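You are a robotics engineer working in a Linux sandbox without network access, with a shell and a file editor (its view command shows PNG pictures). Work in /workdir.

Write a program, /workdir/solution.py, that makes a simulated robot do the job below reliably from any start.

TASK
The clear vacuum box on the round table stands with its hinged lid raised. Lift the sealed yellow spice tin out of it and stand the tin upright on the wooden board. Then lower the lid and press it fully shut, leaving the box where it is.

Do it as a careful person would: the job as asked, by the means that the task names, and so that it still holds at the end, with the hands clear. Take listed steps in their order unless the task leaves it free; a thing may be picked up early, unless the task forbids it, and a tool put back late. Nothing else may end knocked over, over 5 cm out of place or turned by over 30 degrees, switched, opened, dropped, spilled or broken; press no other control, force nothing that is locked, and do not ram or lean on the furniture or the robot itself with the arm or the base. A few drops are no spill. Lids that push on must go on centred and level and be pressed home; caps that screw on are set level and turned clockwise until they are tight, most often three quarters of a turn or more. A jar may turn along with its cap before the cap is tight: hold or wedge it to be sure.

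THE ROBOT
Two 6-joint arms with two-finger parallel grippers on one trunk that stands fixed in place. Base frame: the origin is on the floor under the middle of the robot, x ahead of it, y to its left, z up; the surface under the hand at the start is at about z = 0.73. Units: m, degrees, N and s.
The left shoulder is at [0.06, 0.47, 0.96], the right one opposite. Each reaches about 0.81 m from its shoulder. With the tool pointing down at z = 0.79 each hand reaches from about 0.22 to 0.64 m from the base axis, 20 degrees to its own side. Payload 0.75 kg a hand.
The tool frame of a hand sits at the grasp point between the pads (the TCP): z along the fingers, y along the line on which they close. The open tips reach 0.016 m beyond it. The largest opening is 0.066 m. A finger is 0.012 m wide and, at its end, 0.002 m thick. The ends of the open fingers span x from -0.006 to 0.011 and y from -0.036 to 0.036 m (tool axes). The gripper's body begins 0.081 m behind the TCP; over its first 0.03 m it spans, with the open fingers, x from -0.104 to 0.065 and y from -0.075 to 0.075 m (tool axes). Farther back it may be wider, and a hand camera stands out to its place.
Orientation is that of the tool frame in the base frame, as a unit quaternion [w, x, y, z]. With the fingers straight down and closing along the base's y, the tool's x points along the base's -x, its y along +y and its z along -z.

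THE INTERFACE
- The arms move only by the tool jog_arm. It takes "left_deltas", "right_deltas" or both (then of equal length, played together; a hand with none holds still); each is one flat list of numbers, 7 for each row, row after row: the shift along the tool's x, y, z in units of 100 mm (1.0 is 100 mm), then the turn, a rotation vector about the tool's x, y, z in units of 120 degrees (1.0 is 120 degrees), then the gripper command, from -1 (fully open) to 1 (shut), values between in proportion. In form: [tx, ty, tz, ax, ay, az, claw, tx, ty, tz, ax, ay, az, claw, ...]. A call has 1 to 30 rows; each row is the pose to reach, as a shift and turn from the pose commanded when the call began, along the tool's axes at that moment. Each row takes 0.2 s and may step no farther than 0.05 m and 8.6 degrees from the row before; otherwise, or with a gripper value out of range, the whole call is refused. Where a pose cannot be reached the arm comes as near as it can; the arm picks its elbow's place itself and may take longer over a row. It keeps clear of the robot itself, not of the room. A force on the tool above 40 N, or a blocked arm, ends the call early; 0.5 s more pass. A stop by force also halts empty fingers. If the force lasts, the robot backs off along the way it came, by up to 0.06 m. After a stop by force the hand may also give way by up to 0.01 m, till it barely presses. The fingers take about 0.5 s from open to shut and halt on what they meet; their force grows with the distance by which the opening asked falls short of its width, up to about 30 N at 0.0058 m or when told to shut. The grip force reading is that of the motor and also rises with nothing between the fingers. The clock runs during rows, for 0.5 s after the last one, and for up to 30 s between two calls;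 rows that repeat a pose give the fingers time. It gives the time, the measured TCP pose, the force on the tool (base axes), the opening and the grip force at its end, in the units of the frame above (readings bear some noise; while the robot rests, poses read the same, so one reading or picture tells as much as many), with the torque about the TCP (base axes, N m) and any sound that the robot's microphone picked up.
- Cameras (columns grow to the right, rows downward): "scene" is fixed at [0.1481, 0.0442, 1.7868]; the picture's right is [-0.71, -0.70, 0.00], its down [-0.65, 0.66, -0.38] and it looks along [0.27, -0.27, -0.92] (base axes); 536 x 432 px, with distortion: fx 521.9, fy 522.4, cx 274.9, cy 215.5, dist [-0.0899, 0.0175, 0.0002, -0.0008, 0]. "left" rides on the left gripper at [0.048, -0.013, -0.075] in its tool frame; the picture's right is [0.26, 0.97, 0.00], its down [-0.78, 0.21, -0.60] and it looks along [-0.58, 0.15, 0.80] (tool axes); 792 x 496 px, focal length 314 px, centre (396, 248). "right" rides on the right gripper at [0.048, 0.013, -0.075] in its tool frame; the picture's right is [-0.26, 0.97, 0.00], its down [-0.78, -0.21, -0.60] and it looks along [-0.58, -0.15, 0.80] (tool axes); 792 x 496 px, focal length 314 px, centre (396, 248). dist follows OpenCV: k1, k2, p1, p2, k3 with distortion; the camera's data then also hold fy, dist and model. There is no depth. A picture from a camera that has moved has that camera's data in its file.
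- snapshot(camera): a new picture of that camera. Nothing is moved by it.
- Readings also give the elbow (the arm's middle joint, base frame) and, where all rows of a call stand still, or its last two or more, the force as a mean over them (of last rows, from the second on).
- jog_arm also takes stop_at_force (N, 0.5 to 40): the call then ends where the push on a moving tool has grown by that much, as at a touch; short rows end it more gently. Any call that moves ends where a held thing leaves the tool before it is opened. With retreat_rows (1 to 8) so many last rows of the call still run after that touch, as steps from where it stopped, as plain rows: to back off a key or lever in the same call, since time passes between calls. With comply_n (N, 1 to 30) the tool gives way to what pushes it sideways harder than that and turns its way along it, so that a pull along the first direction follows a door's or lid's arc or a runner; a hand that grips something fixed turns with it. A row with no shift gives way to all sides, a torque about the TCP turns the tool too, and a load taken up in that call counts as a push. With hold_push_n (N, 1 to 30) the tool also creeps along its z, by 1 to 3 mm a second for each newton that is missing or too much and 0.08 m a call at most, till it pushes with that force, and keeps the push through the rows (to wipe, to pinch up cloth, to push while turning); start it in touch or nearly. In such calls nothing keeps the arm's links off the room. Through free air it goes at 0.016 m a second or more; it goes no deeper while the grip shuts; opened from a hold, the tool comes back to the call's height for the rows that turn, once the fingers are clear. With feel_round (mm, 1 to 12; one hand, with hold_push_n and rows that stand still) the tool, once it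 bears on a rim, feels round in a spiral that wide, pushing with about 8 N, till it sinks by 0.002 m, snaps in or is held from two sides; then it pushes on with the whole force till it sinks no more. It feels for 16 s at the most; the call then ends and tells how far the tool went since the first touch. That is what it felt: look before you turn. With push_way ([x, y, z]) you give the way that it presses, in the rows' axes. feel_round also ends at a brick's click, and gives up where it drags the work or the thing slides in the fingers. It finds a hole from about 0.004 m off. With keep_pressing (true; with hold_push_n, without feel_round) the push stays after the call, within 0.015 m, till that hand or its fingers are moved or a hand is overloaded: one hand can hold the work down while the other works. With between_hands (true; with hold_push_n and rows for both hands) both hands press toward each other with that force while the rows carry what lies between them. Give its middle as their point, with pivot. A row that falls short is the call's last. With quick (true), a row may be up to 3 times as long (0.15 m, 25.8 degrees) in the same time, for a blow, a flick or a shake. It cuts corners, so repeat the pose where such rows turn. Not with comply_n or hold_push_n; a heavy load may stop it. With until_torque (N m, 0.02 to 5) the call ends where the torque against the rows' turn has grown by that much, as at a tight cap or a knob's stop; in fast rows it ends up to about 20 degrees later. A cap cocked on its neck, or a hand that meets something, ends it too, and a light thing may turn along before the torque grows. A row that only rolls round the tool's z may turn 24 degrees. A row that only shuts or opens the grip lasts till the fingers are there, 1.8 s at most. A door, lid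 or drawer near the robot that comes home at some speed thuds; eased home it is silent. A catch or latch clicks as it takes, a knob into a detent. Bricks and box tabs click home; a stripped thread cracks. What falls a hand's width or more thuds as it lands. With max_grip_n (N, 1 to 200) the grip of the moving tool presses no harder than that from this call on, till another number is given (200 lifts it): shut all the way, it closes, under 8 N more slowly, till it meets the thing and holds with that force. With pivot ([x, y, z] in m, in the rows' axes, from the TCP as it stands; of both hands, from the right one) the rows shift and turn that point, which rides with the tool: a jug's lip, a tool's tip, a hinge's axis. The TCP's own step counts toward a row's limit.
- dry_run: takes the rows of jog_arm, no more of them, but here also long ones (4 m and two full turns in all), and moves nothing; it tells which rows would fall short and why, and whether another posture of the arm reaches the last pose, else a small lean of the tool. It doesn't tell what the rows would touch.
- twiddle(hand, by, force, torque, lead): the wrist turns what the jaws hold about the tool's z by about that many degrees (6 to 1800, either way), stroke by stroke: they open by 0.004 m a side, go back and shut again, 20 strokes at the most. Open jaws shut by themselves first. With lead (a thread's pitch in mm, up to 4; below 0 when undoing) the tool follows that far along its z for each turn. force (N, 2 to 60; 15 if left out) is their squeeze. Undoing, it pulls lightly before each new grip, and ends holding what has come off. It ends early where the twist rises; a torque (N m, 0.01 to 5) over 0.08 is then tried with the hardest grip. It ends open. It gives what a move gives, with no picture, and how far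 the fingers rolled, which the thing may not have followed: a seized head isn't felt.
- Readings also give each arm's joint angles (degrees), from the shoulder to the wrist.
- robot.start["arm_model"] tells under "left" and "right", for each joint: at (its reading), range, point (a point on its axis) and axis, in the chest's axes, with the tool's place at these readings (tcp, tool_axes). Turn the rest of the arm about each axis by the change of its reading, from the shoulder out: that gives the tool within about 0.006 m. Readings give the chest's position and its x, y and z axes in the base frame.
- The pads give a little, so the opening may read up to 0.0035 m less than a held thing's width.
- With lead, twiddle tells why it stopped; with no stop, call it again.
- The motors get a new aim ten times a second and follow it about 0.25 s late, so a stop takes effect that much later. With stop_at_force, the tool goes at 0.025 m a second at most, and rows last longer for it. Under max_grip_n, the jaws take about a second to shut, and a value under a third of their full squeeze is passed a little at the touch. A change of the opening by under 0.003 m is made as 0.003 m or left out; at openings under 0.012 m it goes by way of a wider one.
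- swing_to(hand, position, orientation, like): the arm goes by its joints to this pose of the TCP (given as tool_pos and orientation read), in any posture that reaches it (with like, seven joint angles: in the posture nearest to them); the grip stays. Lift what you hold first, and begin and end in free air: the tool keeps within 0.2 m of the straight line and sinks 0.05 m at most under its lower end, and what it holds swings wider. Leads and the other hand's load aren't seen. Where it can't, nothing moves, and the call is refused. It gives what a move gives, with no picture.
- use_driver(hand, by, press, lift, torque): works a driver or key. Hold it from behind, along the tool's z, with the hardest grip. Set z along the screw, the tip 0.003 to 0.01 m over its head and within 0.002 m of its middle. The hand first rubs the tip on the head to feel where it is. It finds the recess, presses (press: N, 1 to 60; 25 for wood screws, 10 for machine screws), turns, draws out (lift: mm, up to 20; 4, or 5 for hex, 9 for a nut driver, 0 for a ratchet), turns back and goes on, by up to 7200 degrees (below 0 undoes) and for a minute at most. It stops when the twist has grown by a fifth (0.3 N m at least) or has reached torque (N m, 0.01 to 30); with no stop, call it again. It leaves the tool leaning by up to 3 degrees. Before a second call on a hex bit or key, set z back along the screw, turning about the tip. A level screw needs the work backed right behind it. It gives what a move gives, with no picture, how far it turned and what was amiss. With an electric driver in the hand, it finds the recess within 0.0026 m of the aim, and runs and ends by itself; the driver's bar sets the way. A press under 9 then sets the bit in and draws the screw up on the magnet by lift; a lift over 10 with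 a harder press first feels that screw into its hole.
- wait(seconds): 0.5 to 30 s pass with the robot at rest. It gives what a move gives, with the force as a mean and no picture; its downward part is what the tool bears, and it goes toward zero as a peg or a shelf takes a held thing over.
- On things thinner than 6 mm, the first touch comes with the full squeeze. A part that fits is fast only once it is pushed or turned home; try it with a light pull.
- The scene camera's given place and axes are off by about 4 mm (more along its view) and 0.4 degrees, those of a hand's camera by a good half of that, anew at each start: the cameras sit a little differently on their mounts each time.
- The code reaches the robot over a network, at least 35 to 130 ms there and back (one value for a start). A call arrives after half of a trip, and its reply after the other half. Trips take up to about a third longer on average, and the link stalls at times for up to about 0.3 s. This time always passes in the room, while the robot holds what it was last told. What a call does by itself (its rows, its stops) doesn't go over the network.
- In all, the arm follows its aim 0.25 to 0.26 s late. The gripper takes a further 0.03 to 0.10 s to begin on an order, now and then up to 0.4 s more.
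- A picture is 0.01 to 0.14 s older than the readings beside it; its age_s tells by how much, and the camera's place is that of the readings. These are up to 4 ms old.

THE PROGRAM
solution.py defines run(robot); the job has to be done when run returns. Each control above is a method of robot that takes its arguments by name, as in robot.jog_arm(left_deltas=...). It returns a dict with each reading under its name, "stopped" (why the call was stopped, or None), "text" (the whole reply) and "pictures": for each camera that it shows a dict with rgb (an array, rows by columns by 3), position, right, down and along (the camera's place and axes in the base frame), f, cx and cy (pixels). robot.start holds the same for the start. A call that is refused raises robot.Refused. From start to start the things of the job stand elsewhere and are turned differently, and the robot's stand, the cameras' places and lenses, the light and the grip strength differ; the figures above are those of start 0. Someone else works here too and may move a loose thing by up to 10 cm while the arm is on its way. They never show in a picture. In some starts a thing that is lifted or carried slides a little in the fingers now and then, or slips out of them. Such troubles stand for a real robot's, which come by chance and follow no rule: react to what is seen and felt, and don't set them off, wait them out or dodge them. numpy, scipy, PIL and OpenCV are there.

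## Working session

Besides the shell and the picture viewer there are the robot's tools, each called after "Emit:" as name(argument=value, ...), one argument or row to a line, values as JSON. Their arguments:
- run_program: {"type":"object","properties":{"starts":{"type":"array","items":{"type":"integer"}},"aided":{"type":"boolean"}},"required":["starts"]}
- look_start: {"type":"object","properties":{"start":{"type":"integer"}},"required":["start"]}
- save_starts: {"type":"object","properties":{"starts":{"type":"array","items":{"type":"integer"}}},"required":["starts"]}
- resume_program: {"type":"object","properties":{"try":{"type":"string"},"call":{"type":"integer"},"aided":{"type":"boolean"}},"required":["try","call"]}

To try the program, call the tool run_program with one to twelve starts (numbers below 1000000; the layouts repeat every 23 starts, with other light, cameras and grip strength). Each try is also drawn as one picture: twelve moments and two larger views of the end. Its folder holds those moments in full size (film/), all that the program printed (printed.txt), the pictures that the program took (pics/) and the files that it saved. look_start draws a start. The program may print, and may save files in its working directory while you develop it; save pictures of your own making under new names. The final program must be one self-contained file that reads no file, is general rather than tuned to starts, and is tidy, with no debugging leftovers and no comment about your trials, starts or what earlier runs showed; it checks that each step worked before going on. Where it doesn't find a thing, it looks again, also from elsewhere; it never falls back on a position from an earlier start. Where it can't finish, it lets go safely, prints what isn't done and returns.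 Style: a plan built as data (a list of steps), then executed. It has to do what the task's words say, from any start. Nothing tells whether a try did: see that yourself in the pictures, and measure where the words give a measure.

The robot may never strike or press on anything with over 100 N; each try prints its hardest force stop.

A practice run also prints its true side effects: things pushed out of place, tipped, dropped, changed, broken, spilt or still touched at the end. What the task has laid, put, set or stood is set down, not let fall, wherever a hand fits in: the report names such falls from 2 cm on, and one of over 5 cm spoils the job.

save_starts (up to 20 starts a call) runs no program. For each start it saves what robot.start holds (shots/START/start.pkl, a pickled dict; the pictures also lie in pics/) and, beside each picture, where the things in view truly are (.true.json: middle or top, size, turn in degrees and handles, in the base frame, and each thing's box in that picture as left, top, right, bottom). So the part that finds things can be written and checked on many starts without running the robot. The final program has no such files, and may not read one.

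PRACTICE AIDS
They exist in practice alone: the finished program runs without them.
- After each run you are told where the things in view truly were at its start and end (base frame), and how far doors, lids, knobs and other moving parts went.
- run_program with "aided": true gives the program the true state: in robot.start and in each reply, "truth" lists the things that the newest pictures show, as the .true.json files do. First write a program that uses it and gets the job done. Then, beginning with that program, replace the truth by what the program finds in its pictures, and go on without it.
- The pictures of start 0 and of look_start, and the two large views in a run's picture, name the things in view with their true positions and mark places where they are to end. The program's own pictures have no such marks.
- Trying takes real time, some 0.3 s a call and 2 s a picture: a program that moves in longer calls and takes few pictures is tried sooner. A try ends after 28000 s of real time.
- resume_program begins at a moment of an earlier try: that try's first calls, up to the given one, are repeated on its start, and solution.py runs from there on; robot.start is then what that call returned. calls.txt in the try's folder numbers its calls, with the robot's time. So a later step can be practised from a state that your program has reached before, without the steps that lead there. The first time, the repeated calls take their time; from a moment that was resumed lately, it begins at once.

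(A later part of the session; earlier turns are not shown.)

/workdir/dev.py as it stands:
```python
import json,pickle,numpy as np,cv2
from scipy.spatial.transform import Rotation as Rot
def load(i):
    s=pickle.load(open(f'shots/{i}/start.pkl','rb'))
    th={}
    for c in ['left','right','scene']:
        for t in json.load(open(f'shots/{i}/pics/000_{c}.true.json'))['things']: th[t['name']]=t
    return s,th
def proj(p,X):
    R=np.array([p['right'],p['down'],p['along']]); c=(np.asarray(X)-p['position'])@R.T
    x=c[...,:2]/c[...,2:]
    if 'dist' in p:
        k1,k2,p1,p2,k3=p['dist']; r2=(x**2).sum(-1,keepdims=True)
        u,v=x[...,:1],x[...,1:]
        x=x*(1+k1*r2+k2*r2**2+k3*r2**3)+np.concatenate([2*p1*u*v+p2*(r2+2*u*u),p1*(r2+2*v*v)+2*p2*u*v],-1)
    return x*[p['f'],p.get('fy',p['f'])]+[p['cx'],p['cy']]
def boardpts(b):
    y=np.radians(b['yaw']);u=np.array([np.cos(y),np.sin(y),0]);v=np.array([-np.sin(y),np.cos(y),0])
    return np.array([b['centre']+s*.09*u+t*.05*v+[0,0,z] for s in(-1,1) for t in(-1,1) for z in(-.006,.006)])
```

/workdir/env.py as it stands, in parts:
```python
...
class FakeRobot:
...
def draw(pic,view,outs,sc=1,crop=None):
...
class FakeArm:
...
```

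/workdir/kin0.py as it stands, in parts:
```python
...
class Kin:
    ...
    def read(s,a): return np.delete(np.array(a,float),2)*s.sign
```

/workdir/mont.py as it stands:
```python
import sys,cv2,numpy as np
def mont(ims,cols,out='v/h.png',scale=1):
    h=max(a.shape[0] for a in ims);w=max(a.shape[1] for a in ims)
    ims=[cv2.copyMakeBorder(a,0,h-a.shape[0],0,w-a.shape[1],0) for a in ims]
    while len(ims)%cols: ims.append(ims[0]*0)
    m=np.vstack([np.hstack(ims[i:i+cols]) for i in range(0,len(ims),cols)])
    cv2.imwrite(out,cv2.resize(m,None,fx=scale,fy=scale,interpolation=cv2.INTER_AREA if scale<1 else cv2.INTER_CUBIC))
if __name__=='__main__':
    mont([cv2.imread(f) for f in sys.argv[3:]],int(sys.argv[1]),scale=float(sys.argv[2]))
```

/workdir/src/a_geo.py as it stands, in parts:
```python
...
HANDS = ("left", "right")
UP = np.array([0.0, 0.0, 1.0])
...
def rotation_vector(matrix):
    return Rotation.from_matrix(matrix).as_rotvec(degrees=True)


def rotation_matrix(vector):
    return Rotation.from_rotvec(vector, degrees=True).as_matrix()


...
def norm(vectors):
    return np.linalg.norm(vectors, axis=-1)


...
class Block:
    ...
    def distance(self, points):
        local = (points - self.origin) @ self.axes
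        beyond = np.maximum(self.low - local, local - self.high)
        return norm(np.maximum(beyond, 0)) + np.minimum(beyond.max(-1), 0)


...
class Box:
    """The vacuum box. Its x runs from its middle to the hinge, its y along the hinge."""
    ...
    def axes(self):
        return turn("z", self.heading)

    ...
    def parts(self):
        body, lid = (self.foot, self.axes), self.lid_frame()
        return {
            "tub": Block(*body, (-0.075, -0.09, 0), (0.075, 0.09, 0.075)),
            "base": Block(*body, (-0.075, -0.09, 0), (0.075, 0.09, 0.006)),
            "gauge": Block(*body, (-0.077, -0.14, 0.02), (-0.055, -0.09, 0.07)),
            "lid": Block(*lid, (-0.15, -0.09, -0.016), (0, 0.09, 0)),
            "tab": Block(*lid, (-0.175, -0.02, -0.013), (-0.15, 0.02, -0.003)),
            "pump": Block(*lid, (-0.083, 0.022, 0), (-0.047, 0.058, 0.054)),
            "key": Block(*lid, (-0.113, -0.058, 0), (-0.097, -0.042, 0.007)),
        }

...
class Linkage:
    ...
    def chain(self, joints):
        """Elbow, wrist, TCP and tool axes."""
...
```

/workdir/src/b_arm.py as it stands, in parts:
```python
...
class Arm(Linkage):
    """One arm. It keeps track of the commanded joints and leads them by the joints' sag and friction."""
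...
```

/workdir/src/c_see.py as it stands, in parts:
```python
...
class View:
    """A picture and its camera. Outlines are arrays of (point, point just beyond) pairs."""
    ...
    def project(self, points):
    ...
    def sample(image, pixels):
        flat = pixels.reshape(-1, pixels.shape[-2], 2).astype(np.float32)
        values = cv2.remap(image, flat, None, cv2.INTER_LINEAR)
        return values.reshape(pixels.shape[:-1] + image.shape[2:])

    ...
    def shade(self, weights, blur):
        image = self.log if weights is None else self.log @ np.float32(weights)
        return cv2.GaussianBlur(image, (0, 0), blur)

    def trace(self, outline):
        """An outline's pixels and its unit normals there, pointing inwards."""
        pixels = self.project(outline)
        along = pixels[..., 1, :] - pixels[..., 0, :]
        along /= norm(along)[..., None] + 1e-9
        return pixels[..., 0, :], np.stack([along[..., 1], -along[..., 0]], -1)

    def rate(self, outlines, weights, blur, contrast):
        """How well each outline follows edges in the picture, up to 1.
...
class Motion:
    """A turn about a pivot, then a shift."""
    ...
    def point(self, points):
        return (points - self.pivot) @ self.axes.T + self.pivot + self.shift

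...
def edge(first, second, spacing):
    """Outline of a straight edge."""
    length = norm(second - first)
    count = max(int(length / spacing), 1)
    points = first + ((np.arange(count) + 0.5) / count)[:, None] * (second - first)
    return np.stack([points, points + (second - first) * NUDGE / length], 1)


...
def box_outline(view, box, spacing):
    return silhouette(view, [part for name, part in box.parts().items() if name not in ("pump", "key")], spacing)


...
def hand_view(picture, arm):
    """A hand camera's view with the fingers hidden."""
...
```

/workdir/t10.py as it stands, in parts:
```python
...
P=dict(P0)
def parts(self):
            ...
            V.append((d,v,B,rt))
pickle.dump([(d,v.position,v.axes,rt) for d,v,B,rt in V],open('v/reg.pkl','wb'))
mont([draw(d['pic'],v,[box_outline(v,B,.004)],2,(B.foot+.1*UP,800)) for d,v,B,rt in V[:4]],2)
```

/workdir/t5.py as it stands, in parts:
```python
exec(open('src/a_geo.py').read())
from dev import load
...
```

View /workdir/v/h.png

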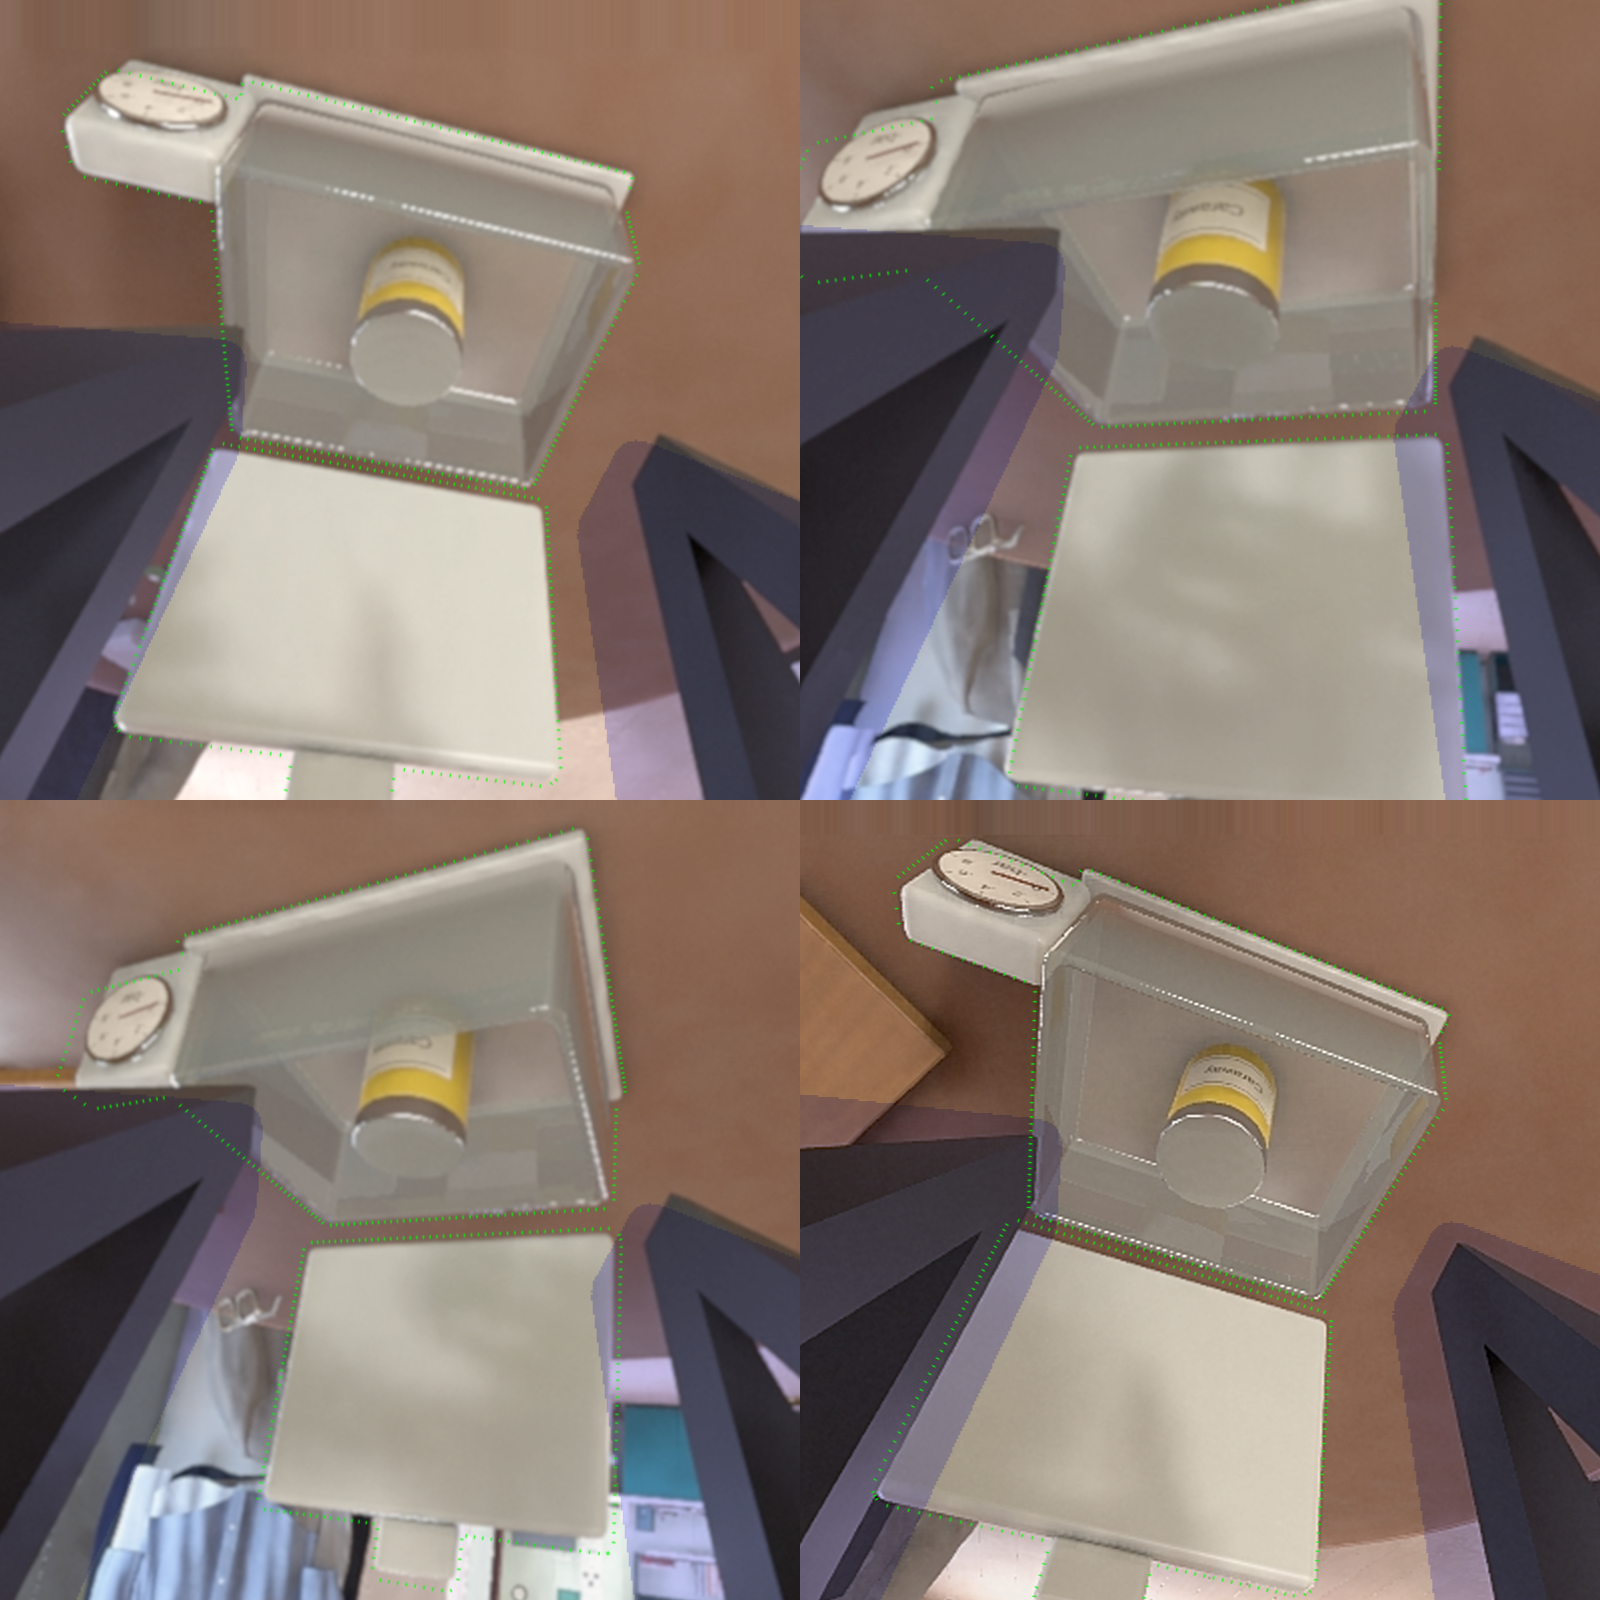

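```bash
cd /workdir && cat > t11.py <<'E'
src=open('t10.py').read().split("V=[]")[0]; exec(src)
P.update(gz0=.008,ga=-.138,g0=-.072,g1=-.052)
V=[]
for d,pos,ax,rt in pickle.load(open('v/reg.pkl','rb')):
    a=FakeArm(d['cam'],d['pose']); v=hand_view(d['pic'],a); v.position,v.axes=pos,ax; V.append((d,v,Box(**d['box'])))
names=['tub','base','gauge','lid','tab']; keys=[k for k in P if k not in('bh','lz')]
def tinring(B,v):
    t=np.radians(np.arange(0,360,10.)); c=B.foot+.076*UP
    f=lambda t:c+.026*np.c_[np.cos(t),np.sin(t),0*t]
    return np.stack([f(t),f(t+.03)],1)
for it,span in enumerate((8,6,4,3,3,2.5)):
    obs=[]
    for d,v,B in V:
        o=box_outline(v,B,.005); pt=B.parts(); bl=[pt[n] for n in names]
        k=np.argmin([np.abs(b.distance(o[:,0])) for b in bl],0)
        u=np.array([((p-bl[j].origin)@bl[j].axes-bl[j].low)/np.subtract(bl[j].high,bl[j].low) for p,j in zip(o[:,0],k)])
        ring=tinring(B,v); o=np.concatenate([o,ring])
        im=v.shade(None,.8); px,n=v.trace(o); off=np.linspace(-span,span,41); pr=px[:,None]+off[:,None]*n[:,None]
        rise=norm(np.gradient(v.sample(np.exp(im*.5),pr),axis=1)); pk=rise.argmax(1); st=rise.max(1)*(v.sample(v.open,pr).min(1)>.99)*(pk%40>0)
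        w=np.sqrt(np.minimum(st/np.median(st[st>0]),1)); obs.append((k,u,pr[np.arange(len(pk)),pk],n,w,ring[:,0]))
    p0=np.array([P[k] for k in keys]); cam=[(v.position,v.axes) for d,v,B in V]
    def res(x):
        P.update(zip(keys,p0+x[:len(keys)]*.001)); out=[x[:len(keys)]*.3]
        for i,((d,v,B),(k,u,e,n,w,ring)) in enumerate(zip(V,obs)):
            y=x[len(keys)+6*i:][:6]; v.position=cam[i][0]+y[3:]*.001; v.axes=rotation_matrix(y[:3]*.2)@cam[i][1]
            pt=B.parts(); pts=np.zeros((len(k),3))
            for j,nm in enumerate(names):
                b=pt[nm]; pts[k==j]=b.origin+(b.low+u[k==j]*np.subtract(b.high,b.low))@b.axes.T
            out.append(((v.project(np.r_[pts,ring])-e)*n).sum(-1)*w)
        return np.concatenate(out)
    r=least_squares(res,np.zeros(len(keys)+6*len(V)),loss='cauchy',f_scale=span/4,max_nfev=8); res(r.x)
    print({k:round(float(v),4) for k,v in P.items()},np.median(np.abs(r.fun[r.fun!=0])))
for d,v,B in V:
    R=v.axes@View(d['pic']).axes.T; m=Motion(View(d['pic']).position,R,v.position-View(d['pic']).position); print(rotation_vector(R).round(1),((m.point(d['pose'][0])-d['pose'][0])*1000).round(1))
pickle.dump([(d,v.position,v.axes,0) for d,v,B in V],open('v/reg2.pkl','wb'))
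mont([draw(d['pic'],v,[box_outline(v,B,.004),tinring(B,v)],2,(B.foot+.1*UP,800)) for d,v,B in [V[i] for i in (0,2,3,7)]],2)
E
time python3 t11.py
```

```text
{'ta': 0.0846, 'tb': 0.0676, 'th': 0.0758, 'g0': -0.07, 'g1': -0.05, 'ga': -0.1405, 'gz0': 0.0017, 'gz1': 0.0697, 'll': 0.1484, 'la': 0.0881, 'lt': 0.0134, 'tl': 0.1738, 'tw': 0.0199, 'tz0': -0.0088, 'tz1': -0.0009, 'bh': 0.006, 'lz': 0.0, 'l0': -0.0027} 0.3496736059308758
{'ta': 0.0845, 'tb': 0.0678, 'th': 0.0763, 'g0': -0.0698, 'g1': -0.0502, 'ga': -0.1402, 'gz0': 0.0012, 'gz1': 0.0702, 'll': 0.1487, 'la': 0.0879, 'lt': 0.014, 'tl': 0.1738, 'tw': 0.0197, 'tz0': -0.0101, 'tz1': -0.0023, 'bh': 0.006, 'lz': 0.0, 'l0': -0.0032} 0.2956518408796248
{'ta': 0.0846, 'tb': 0.0676, 'th': 0.0763, 'g0': -0.0697, 'g1': -0.0501, 'ga': -0.1402, 'gz0': 0.0011, 'gz1': 0.0702, 'll': 0.1486, 'la': 0.0878, 'lt': 0.0142, 'tl': 0.1736, 'tw': 0.0196, 'tz0': -0.0103, 'tz1': -0.003, 'bh': 0.006, 'lz': 0.0, 'l0': -0.0033} 0.27543165318787766
{'ta': 0.0846, 'tb': 0.0676, 'th': 0.0763, 'g0': -0.0698, 'g1': -0.0502, 'ga': -0.1401, 'gz0': 0.0012, 'gz1': 0.0703, 'll': 0.1485, 'la': 0.0877, 'lt': 0.0142, 'tl': 0.1735, 'tw': 0.0196, 'tz0': -0.0106, 'tz1': -0.0033, 'bh': 0.006, 'lz': 0.0, 'l0': -0.0033} 0.2687985129075839
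{'ta': 0.0846, 'tb': 0.0677, 'th': 0.0763, 'g0': -0.0698, 'g1': -0.0502, 'ga': -0.1401, 'gz0': 0.0012, 'gz1': 0.0702, 'll': 0.1485, 'la': 0.0878, 'lt': 0.0142, 'tl': 0.1736, 'tw': 0.0197, 'tz0': -0.0105, 'tz1': -0.0033, 'bh': 0.006, 'lz': 0.0, 'l0': -0.0033} 0.27459538932830807
{'ta': 0.0846, 'tb': 0.0676, 'th': 0.0763, 'g0': -0.0697, 'g1': -0.0502, 'ga': -0.1401, 'gz0': 0.001, 'gz1': 0.0701, 'll': 0.1485, 'la': 0.0878, 'lt': 0.0143, 'tl': 0.1736, 'tw': 0.0197, 'tz0': -0.0107, 'tz1': -0.0035, 'bh': 0.006, 'lz': 0.0, 'l0': -0.0033} 0.24943324765889904
[ 0.2 -1.2 -2.7] [ 1.1 -5.6  4.4]
[ 0.8 -1.5 -2.1] [ 0.1 -6.5  6.6]
[ 1.  -1.9 -1.7] [ 0.4 -4.5  7.1]
[-0.8  3.1  3.4] [ 2.5  2.2 -0.2]
[-1.1  3.3  3.9] [3.2 0.9 1.1]
[-1.4  3.6  3.5] [ 4.8 -0.1  4. ]
[ 0.7 -3.2  4. ] [-4.4 10.2  3.8]
[ 0.6 -2.8  4.7] [-10.6  11.2   3.7]
[ 0.7  2.1 -0. ] [ 3.5 -5.   0.1]
[ 0.6  1.1 -0.8] [ 3.8 -5.8 -0. ]
[ 2.2  1.6 -3.6] [-0.2 -3.3  0.4]
[ 2.6  1.8 -3.8] [ 1.4 -4.7  0.3]
[-0.9  1.5  2.4] [-4.3  4.7  3. ]
[-0.6  1.9  2.6] [-1.9  5.2  3.5]
[-1.1  1.8  2.4] [-0.9  5.9  2.2]
[-0.5  1.   1.7] [-0.7 -0.   1. ]
[-0.7 -0.1  1.2] [-0.9 -1.2 -0. ]
[-2.5  1.3  1.8] [-1.9 -0.1 -0.5]
[-2.3  0.9  2.6] [2.2 0.7 1.5]
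real	0m25.584s
user	0m34.177s
sys	0m0.259s
```

View /workdir/v/h.png

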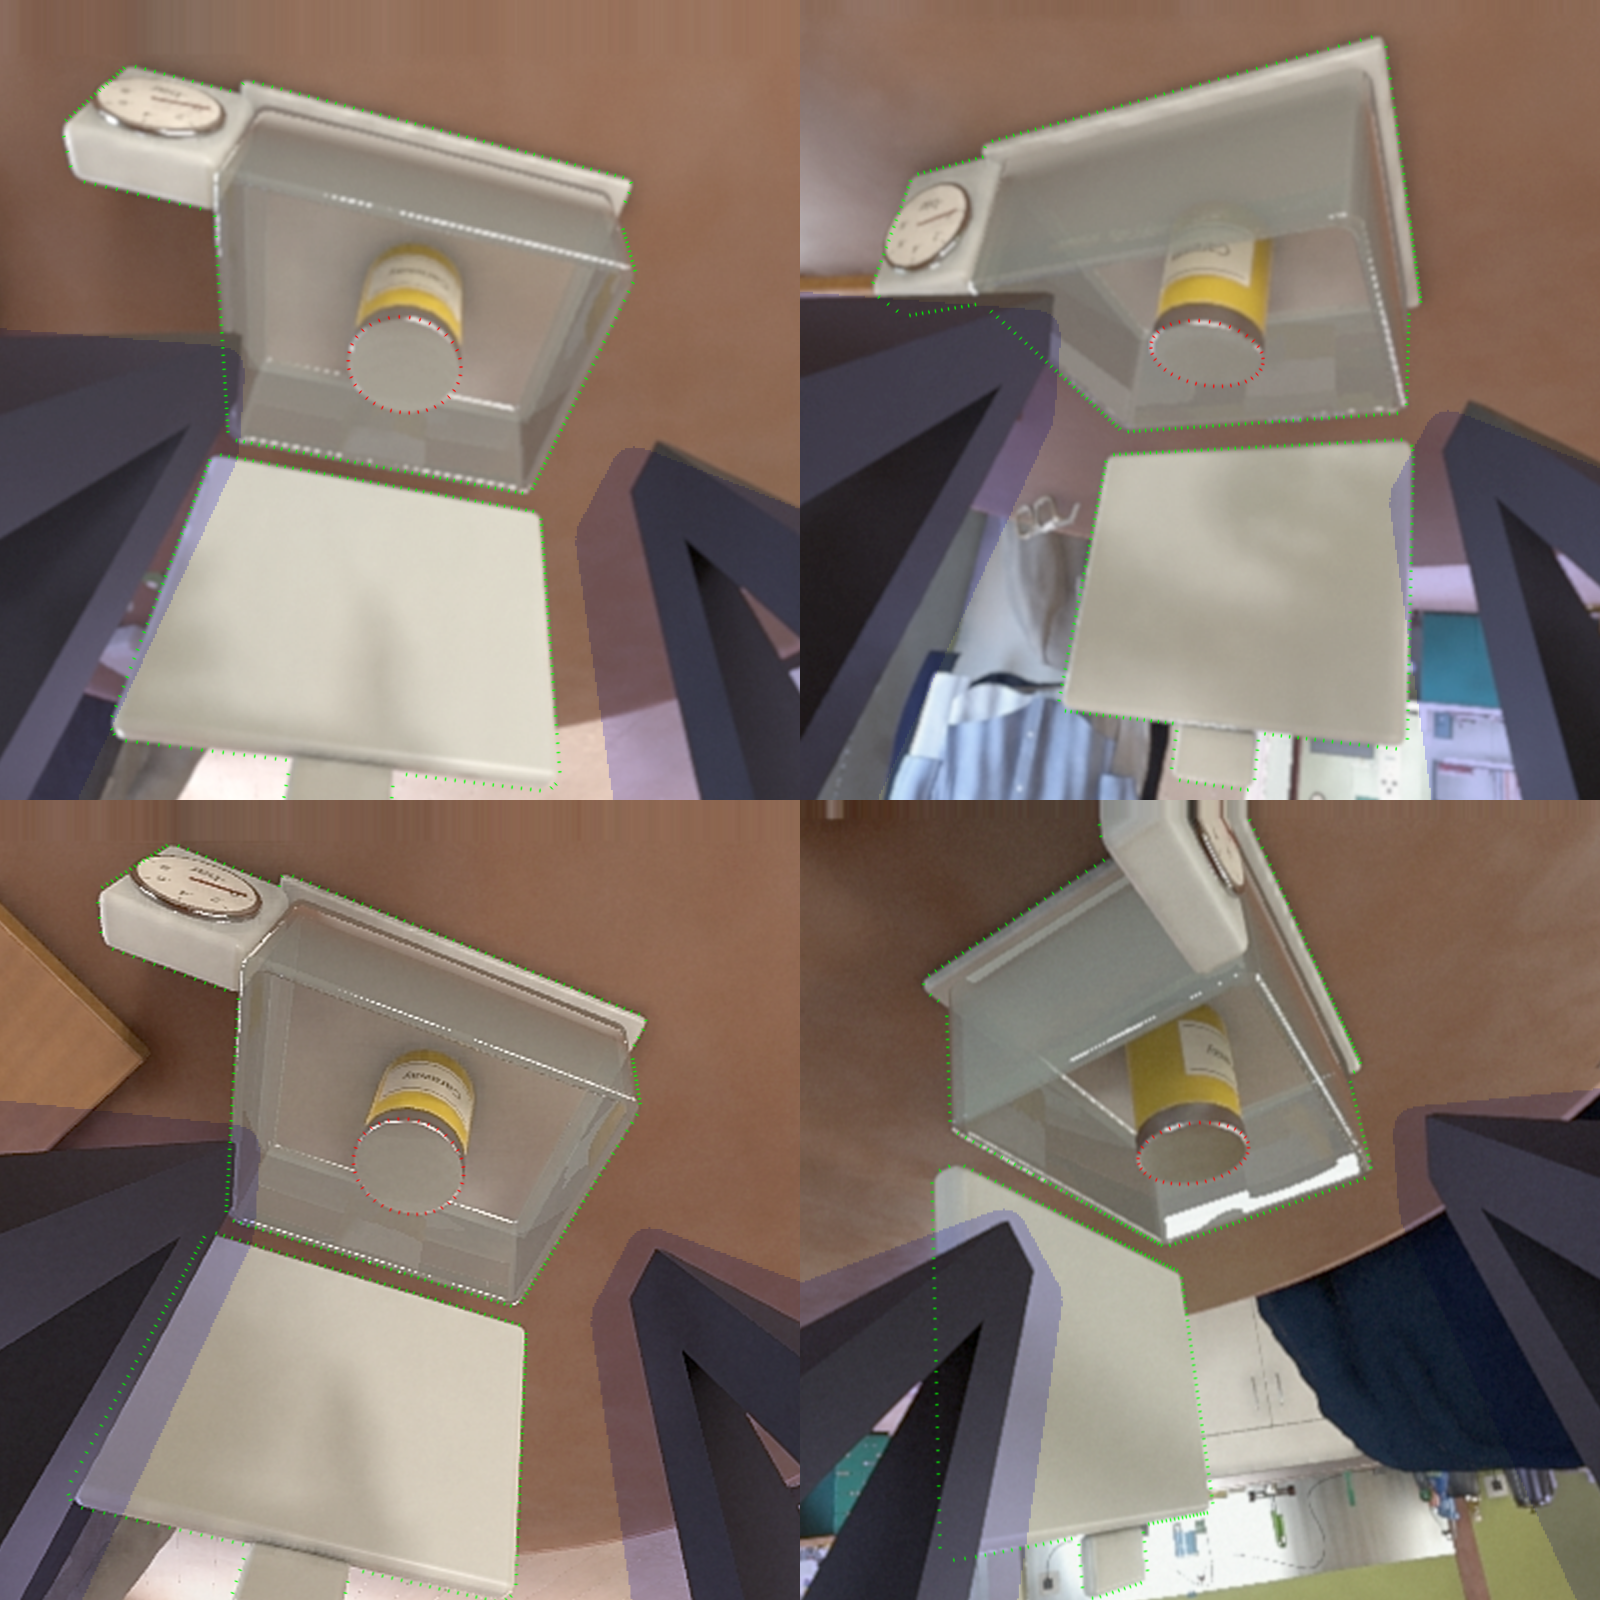

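```bash
cd /workdir && python3 - <<'E'
s=open('src/a_geo.py').read()
s=s.replace('(-0.075, -0.09, 0), (0.075, 0.09, 0.075))','(-0.068, -0.085, 0), (0.068, 0.085, 0.076))')
s=s.replace('(-0.077, -0.14, 0.02), (-0.055, -0.09, 0.07)','(-0.07, -0.14, 0.001), (-0.05, -0.085, 0.07)')
s=s.replace('(-0.15, -0.09, -0.016), (0, 0.09, 0)','(-0.1485, -0.088, -0.0145), (-0.003, 0.088, -0.0005)')
s=s.replace('(-0.175, -0.02, -0.013), (-0.15, 0.02, -0.003)','(-0.174, -0.02, -0.011), (-0.1485, 0.02, -0.003)')
open('src/a_geo.py','w').write(s)
E
cat > t12.py <<'E'
exec(open('env.py').read())
# mean picture of the fingers
for hand in ('left','right'):
    acc=[]
    for i in range(40):
        s,th=load(i); p=s['pictures'][hand]
        if i<6: 
            a=Arm(FakeRobot(s),hand); v=View(p); print(hand,p['f'],p['cx'],p['cy'],p.get('dist'),((v.position-a.position)@a.axes).round(4),(a.axes.T@v.axes).T.round(3).ravel())
        acc.append(np.log(p['rgb'].astype(float)+8).mean(2))
    m=np.median(acc,0); m=np.clip((m-3)/2,0,1)*255
    cv2.imwrite(f'v/mean_{hand}.png',m)
mont([cv2.imread(f'v/mean_{h}.png') for h in HANDS],1,scale=1.5)
E
python3 t12.py
```

```text
left 314.0 396.0 248.0 None [ 0.0468 -0.0129 -0.0743] [ 0.257  0.966 -0.001 -0.776  0.206 -0.596 -0.576  0.154  0.803]
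left 314.0 396.0 248.0 None [ 0.0484 -0.0127 -0.0745] [ 0.254  0.967 -0.001 -0.776  0.203 -0.597 -0.577  0.152  0.803]
left 314.0 396.0 248.0 None [ 0.0474 -0.0135 -0.0743] [ 0.255  0.967 -0.001 -0.776  0.204 -0.597 -0.577  0.153  0.802]
left 314.0 396.0 248.0 None [ 0.048  -0.0128 -0.0749] [ 0.254  0.967 -0.001 -0.778  0.204 -0.594 -0.575  0.151  0.804]
left 314.0 396.0 248.0 None [ 0.0483 -0.012  -0.0745] [ 0.254  0.967 -0.002 -0.776  0.203 -0.597 -0.577  0.153  0.802]
left 314.0 396.0 248.0 None [ 0.0484 -0.0121 -0.0745] [ 0.255  0.967  0.    -0.776  0.205 -0.597 -0.577  0.152  0.802]
right 314.0 396.0 248.0 None [ 0.0466  0.0128 -0.0743] [-0.257  0.966 -0.001 -0.775 -0.207 -0.596 -0.577 -0.152  0.803]
right 314.0 396.0 248.0 None [ 0.0477  0.0121 -0.0741] [-0.258  0.966  0.001 -0.775 -0.207 -0.597 -0.576 -0.155  0.802]
right 314.0 396.0 248.0 None [ 0.0468  0.0126 -0.0739] [-0.256  0.967  0.    -0.776 -0.206 -0.596 -0.576 -0.153  0.803]
right 314.0 396.0 248.0 None [ 0.0477  0.0122 -0.0744] [-0.259  0.966  0.001 -0.776 -0.207 -0.596 -0.575 -0.155  0.803]
right 314.0 396.0 248.0 None [ 0.0483  0.0127 -0.0742] [-0.258  0.966 -0.    -0.776 -0.207 -0.596 -0.576 -0.153  0.803]
right 314.0 396.0 248.0 None [ 0.0483  0.0124 -0.0744] [-0.256  0.967  0.001 -0.775 -0.205 -0.597 -0.577 -0.154  0.802][ WARN:0@1.641] global loadsave.cpp:1063 imwrite_ Unsupported depth image for selected encoder is fallbacked to CV_8U.
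```

View /workdir/v/h.png

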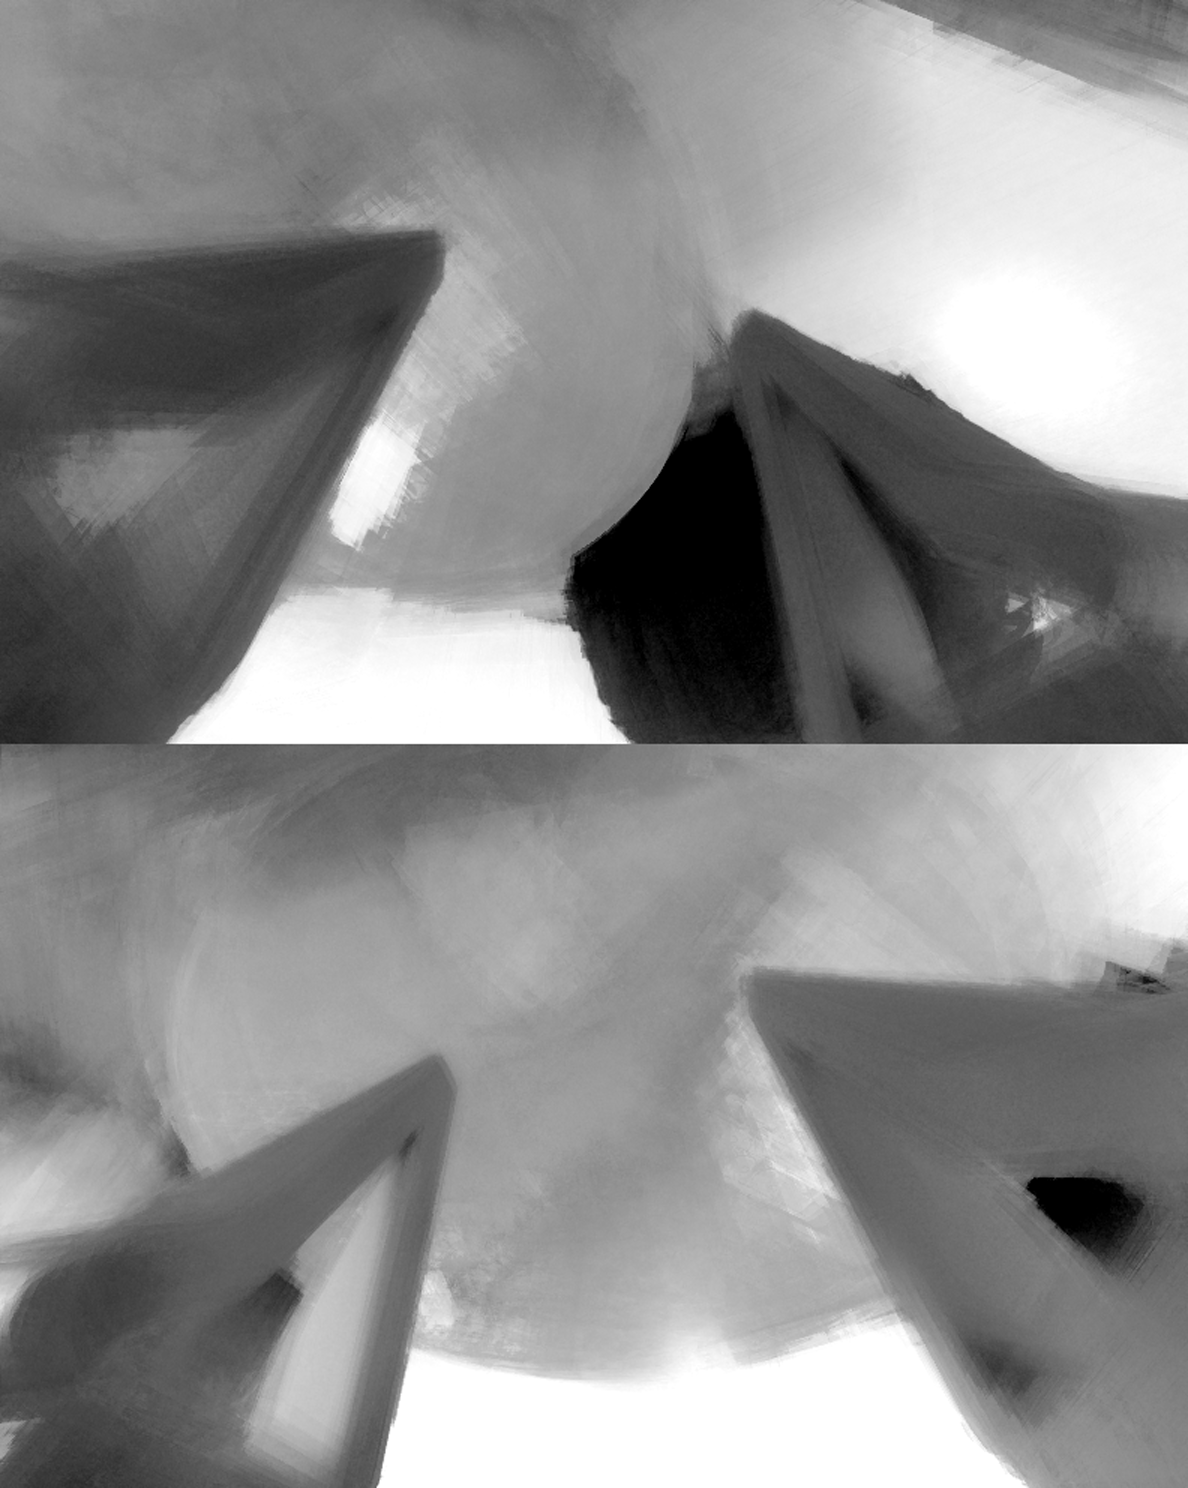

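```bash
cd /workdir && cat > t13.py <<'E'
exec(open('env.py').read())
C=np.array([[.255,.967,0],[-.776,.204,-.597],[-.577,.153,.802]]).T; c=np.array([.0477,-.0126,-.0744])
def ray(u,v): return C@[(u-396)/314,(v-248)/314,1]
def atz(u,v,z): r=ray(u,v); return c+r*(z-c[2])/r[2]
def aty(u,v,y): r=ray(u,v); return c+r*(y-c[1])/r[1]
for uv in [(294,151),(294,180),(502,205),(488,227)]: print(uv,atz(*uv,.016))
print('inner lower edges'); 
for uv,y in [((205,345),-.0335),((520,400),.0335),((294,180),-.0335),((488,227),.0335)]: print(aty(*uv,y))
for z in (-.01,-.02,-.03): print(z,atz(100,162,z),atz(650,286,z))
E
python3 t13.py
```

```text
(294, 151) [ 0.0092 -0.0331  0.016 ]
(294, 180) [-0.     -0.0325  0.016 ]
(502, 205) [0.0084 0.0336 0.016 ]
(488, 227) [-0.0007  0.0328  0.016 ]
inner lower edges
[-0.0069 -0.0335 -0.0397]
[-0.0143  0.0335 -0.0371]
[-0.0024 -0.0335  0.0204]
[-0.0014  0.0335  0.0174]
-0.01 [ 0.0074 -0.0669 -0.01  ] [ 0.0067  0.0721 -0.01  ]
-0.02 [ 0.0136 -0.0585 -0.02  ] [ 0.0131  0.059  -0.02  ]
-0.03 [ 0.0199 -0.0501 -0.03  ] [ 0.0194  0.0458 -0.03  ]
```

```bash
cd /workdir && cat >> t13.py <<'E'
print('---')
E=[[atz(197,156.5,-.01),atz(294,151,.016),atz(294,180,.016),aty(250,262,-.0335)],[aty(504,313,.0335),atz(488,227,.016),atz(502,205,.016),atz(576,245.5,-.007)]]
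print(np.round(E,4).tolist())
FINGER_EDGES=np.round(E,4)
def finger_outline(arm):
    mirror = np.array([1, -arm.side, 1])
    chains = np.array(FINGER_EDGES) * mirror
    outline = np.concatenate([edge(a, b, 0.0012) for chain in chains for a, b in zip(chain, chain[1:])])
    return outline if arm.side > 0 else outline[:, ::-1]
ims=[]
def test(p,a):
    v=View(p); o=a.position+finger_outline(a)@a.axes.T
    m=v.fit(o,DARK,v.position,(.2,.2,.2,.003,.003,.003),(16,10,5,3)); o2=m.point(o)
    r=v.rate(o2,DARK,1.5,.08)
    print(f'{r:.2f}',((m.point(a.position)-a.position)@a.axes*1000).round(1),end=' | ')
    return draw(p,v,[o2,o],1.5,(a.position+.016*a.axes[:,2],600))[100:-100]
for r in sorted(glob.glob('runs/00[78]*')):
    D=pickle.load(open(r+'/data.pkl','rb'))
    for h in HANDS:
        L=[test(d['pic'],FakeArm(h,d['pose'])) for d in D if d['cam']==h]
        if L: print(r[5:],h); ims.append(L[0])
mont(ims[:12],3)
E
python3 t13.py
```

```text
(294, 151) [ 0.0092 -0.0331  0.016 ]
(294, 180) [-0.     -0.0325  0.016 ]
(502, 205) [0.0084 0.0336 0.016 ]
(488, 227) [-0.0007  0.0328  0.016 ]
inner lower edges
[-0.0069 -0.0335 -0.0397]
[-0.0143  0.0335 -0.0371]
[-0.0024 -0.0335  0.0204]
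[-0.0014  0.0335  0.0174]
-0.01 [ 0.0074 -0.0669 -0.01  ] [ 0.0067  0.0721 -0.01  ]
-0.02 [ 0.0136 -0.0585 -0.02  ] [ 0.0131  0.059  -0.02  ]
-0.03 [ 0.0199 -0.0501 -0.03  ] [ 0.0194  0.0458 -0.03  ]
---
[[[0.0139, -0.0469, -0.01], [0.0092, -0.0331, 0.016], [-0.0, -0.0325, 0.016], [-0.0054, -0.0335, -0.018]], [[-0.0091, 0.0335, -0.0151], [-0.0007, 0.0328, 0.016], [0.0084, 0.0336, 0.016], [0.0122, 0.0464, -0.007]]]
0.92 [-2.5 -0.2  4.5] | 0.94 [-2.2 -0.3  4.1] | 0.95 [-2.3 -0.5  3.8] | 0.84 [ 1.9 -2.  -9. ] | 007_start0 right
0.93 [-4.6  0.5  3. ] | 0.91 [-4.8 -0.1  3.1] | 0.94 [-4.7  0.6  2.8] | 007_start1 left
0.72 [-1.9  0.9  4.4] | 0.80 [-2.1  0.7  4.3] | 0.95 [-2.2  0.5  4.5] | 007_start1 right
0.90 [-0.4 -0.1 -1.5] | 0.90 [-0.1 -0.3 -1.7] | 0.94 [-0.1 -0.2 -1.5] | 0.52 [-1.5 -0.3  1.6] | 007_start13 left
0.92 [3.6 0.2 1.3] | 0.91 [3.5 0.  1.4] | 0.95 [3.8 0.  1.6] | 0.81 [4.3 2.3 2.3] | 0.67 [2.6 0.5 9.5] | 0.89 [5.1 1.5 1.5] | 008_start17 left
0.94 [ 0.6 -1.  -1.3] | 0.87 [ 0.4 -1.1 -1.5] | 0.95 [ 0.4 -0.8 -1.1] | 0.89 [ 0.7  0.1 -1.1] | 0.88 [ 1.3  0.1 -1.1] | 0.87 [ 1.6  0.  -1.4] | 008_start21 left
0.90 [ 0.4  0.4 -0.2] | 0.95 [ 0.   0.5 -0.2] | 0.95 [ 0.3  0.3 -0.2] | 0.78 [ 0.1  0.4 -0.6] | 0.93 [ 1.4  1.8 -0.2] | 0.58 [ 0.9  0.3 -0.2] | 0.53 [ 1.1  1.5 -0. ] | 008_start21 right
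0.63 [ 4.1  0.3 -5.5] | 0.92 [ 1.5 -2.1  0.1] | 0.94 [ 2.2 -2.5 -1.1] | 0.78 [ 1.  -2.6  1.4] | 0.91 [ 3.1 -0.4 -0.4] | 0.75 [ 2.  -2.2 -0.5] | 0.80 [ 2.9 -0.2 -0.6] | 008_start22 right
0.52 [0.1 1.8 0.1] | 0.91 [-0.2  1.6  0.1] | 0.87 [-0.   2.   0.2] | 0.63 [0.9 1.3 0.8] | 0.88 [0.5 0.6 0.5] | 0.88 [ 0.2  1.7 -0. ] | 0.73 [ 1.   1.  -0.3] | 008_start35 right
0.83 [-4.7  1.1  2.1] | 0.84 [-4.9  1.   2.4] | 0.95 [-4.8  0.8  2. ] | 0.86 [-5.4 -0.1  2.1] | 0.76 [-2.8 -2.6 -4. ] | 0.86 [-4.   0.7  1.7] | 0.79 [-5.1  0.2  3. ] | 008_start6 left
0.93 [-0.9 -1.7  0.2] | 0.93 [-0.6 -1.9  0.6] | 0.95 [-0.8 -1.8  0.4] | 0.94 [-0.6 -1.9  0.6] | 0.40 [-0.4 -2.   0.8] | 008_start6 right
0.90 [ 0.7 -2.4 -1.9] | 0.91 [ 1.  -2.5 -1.7] | 0.95 [ 0.9 -2.6 -1.8] | 0.88 [ 0.5 -2.1 -2. ] | 0.68 [-1.3  1.5  3.7] | 0.89 [ 0.7 -0.8 -1.8] | 0.18 [ 0.3 -2.8 -2.1] | 008_start8 left
```

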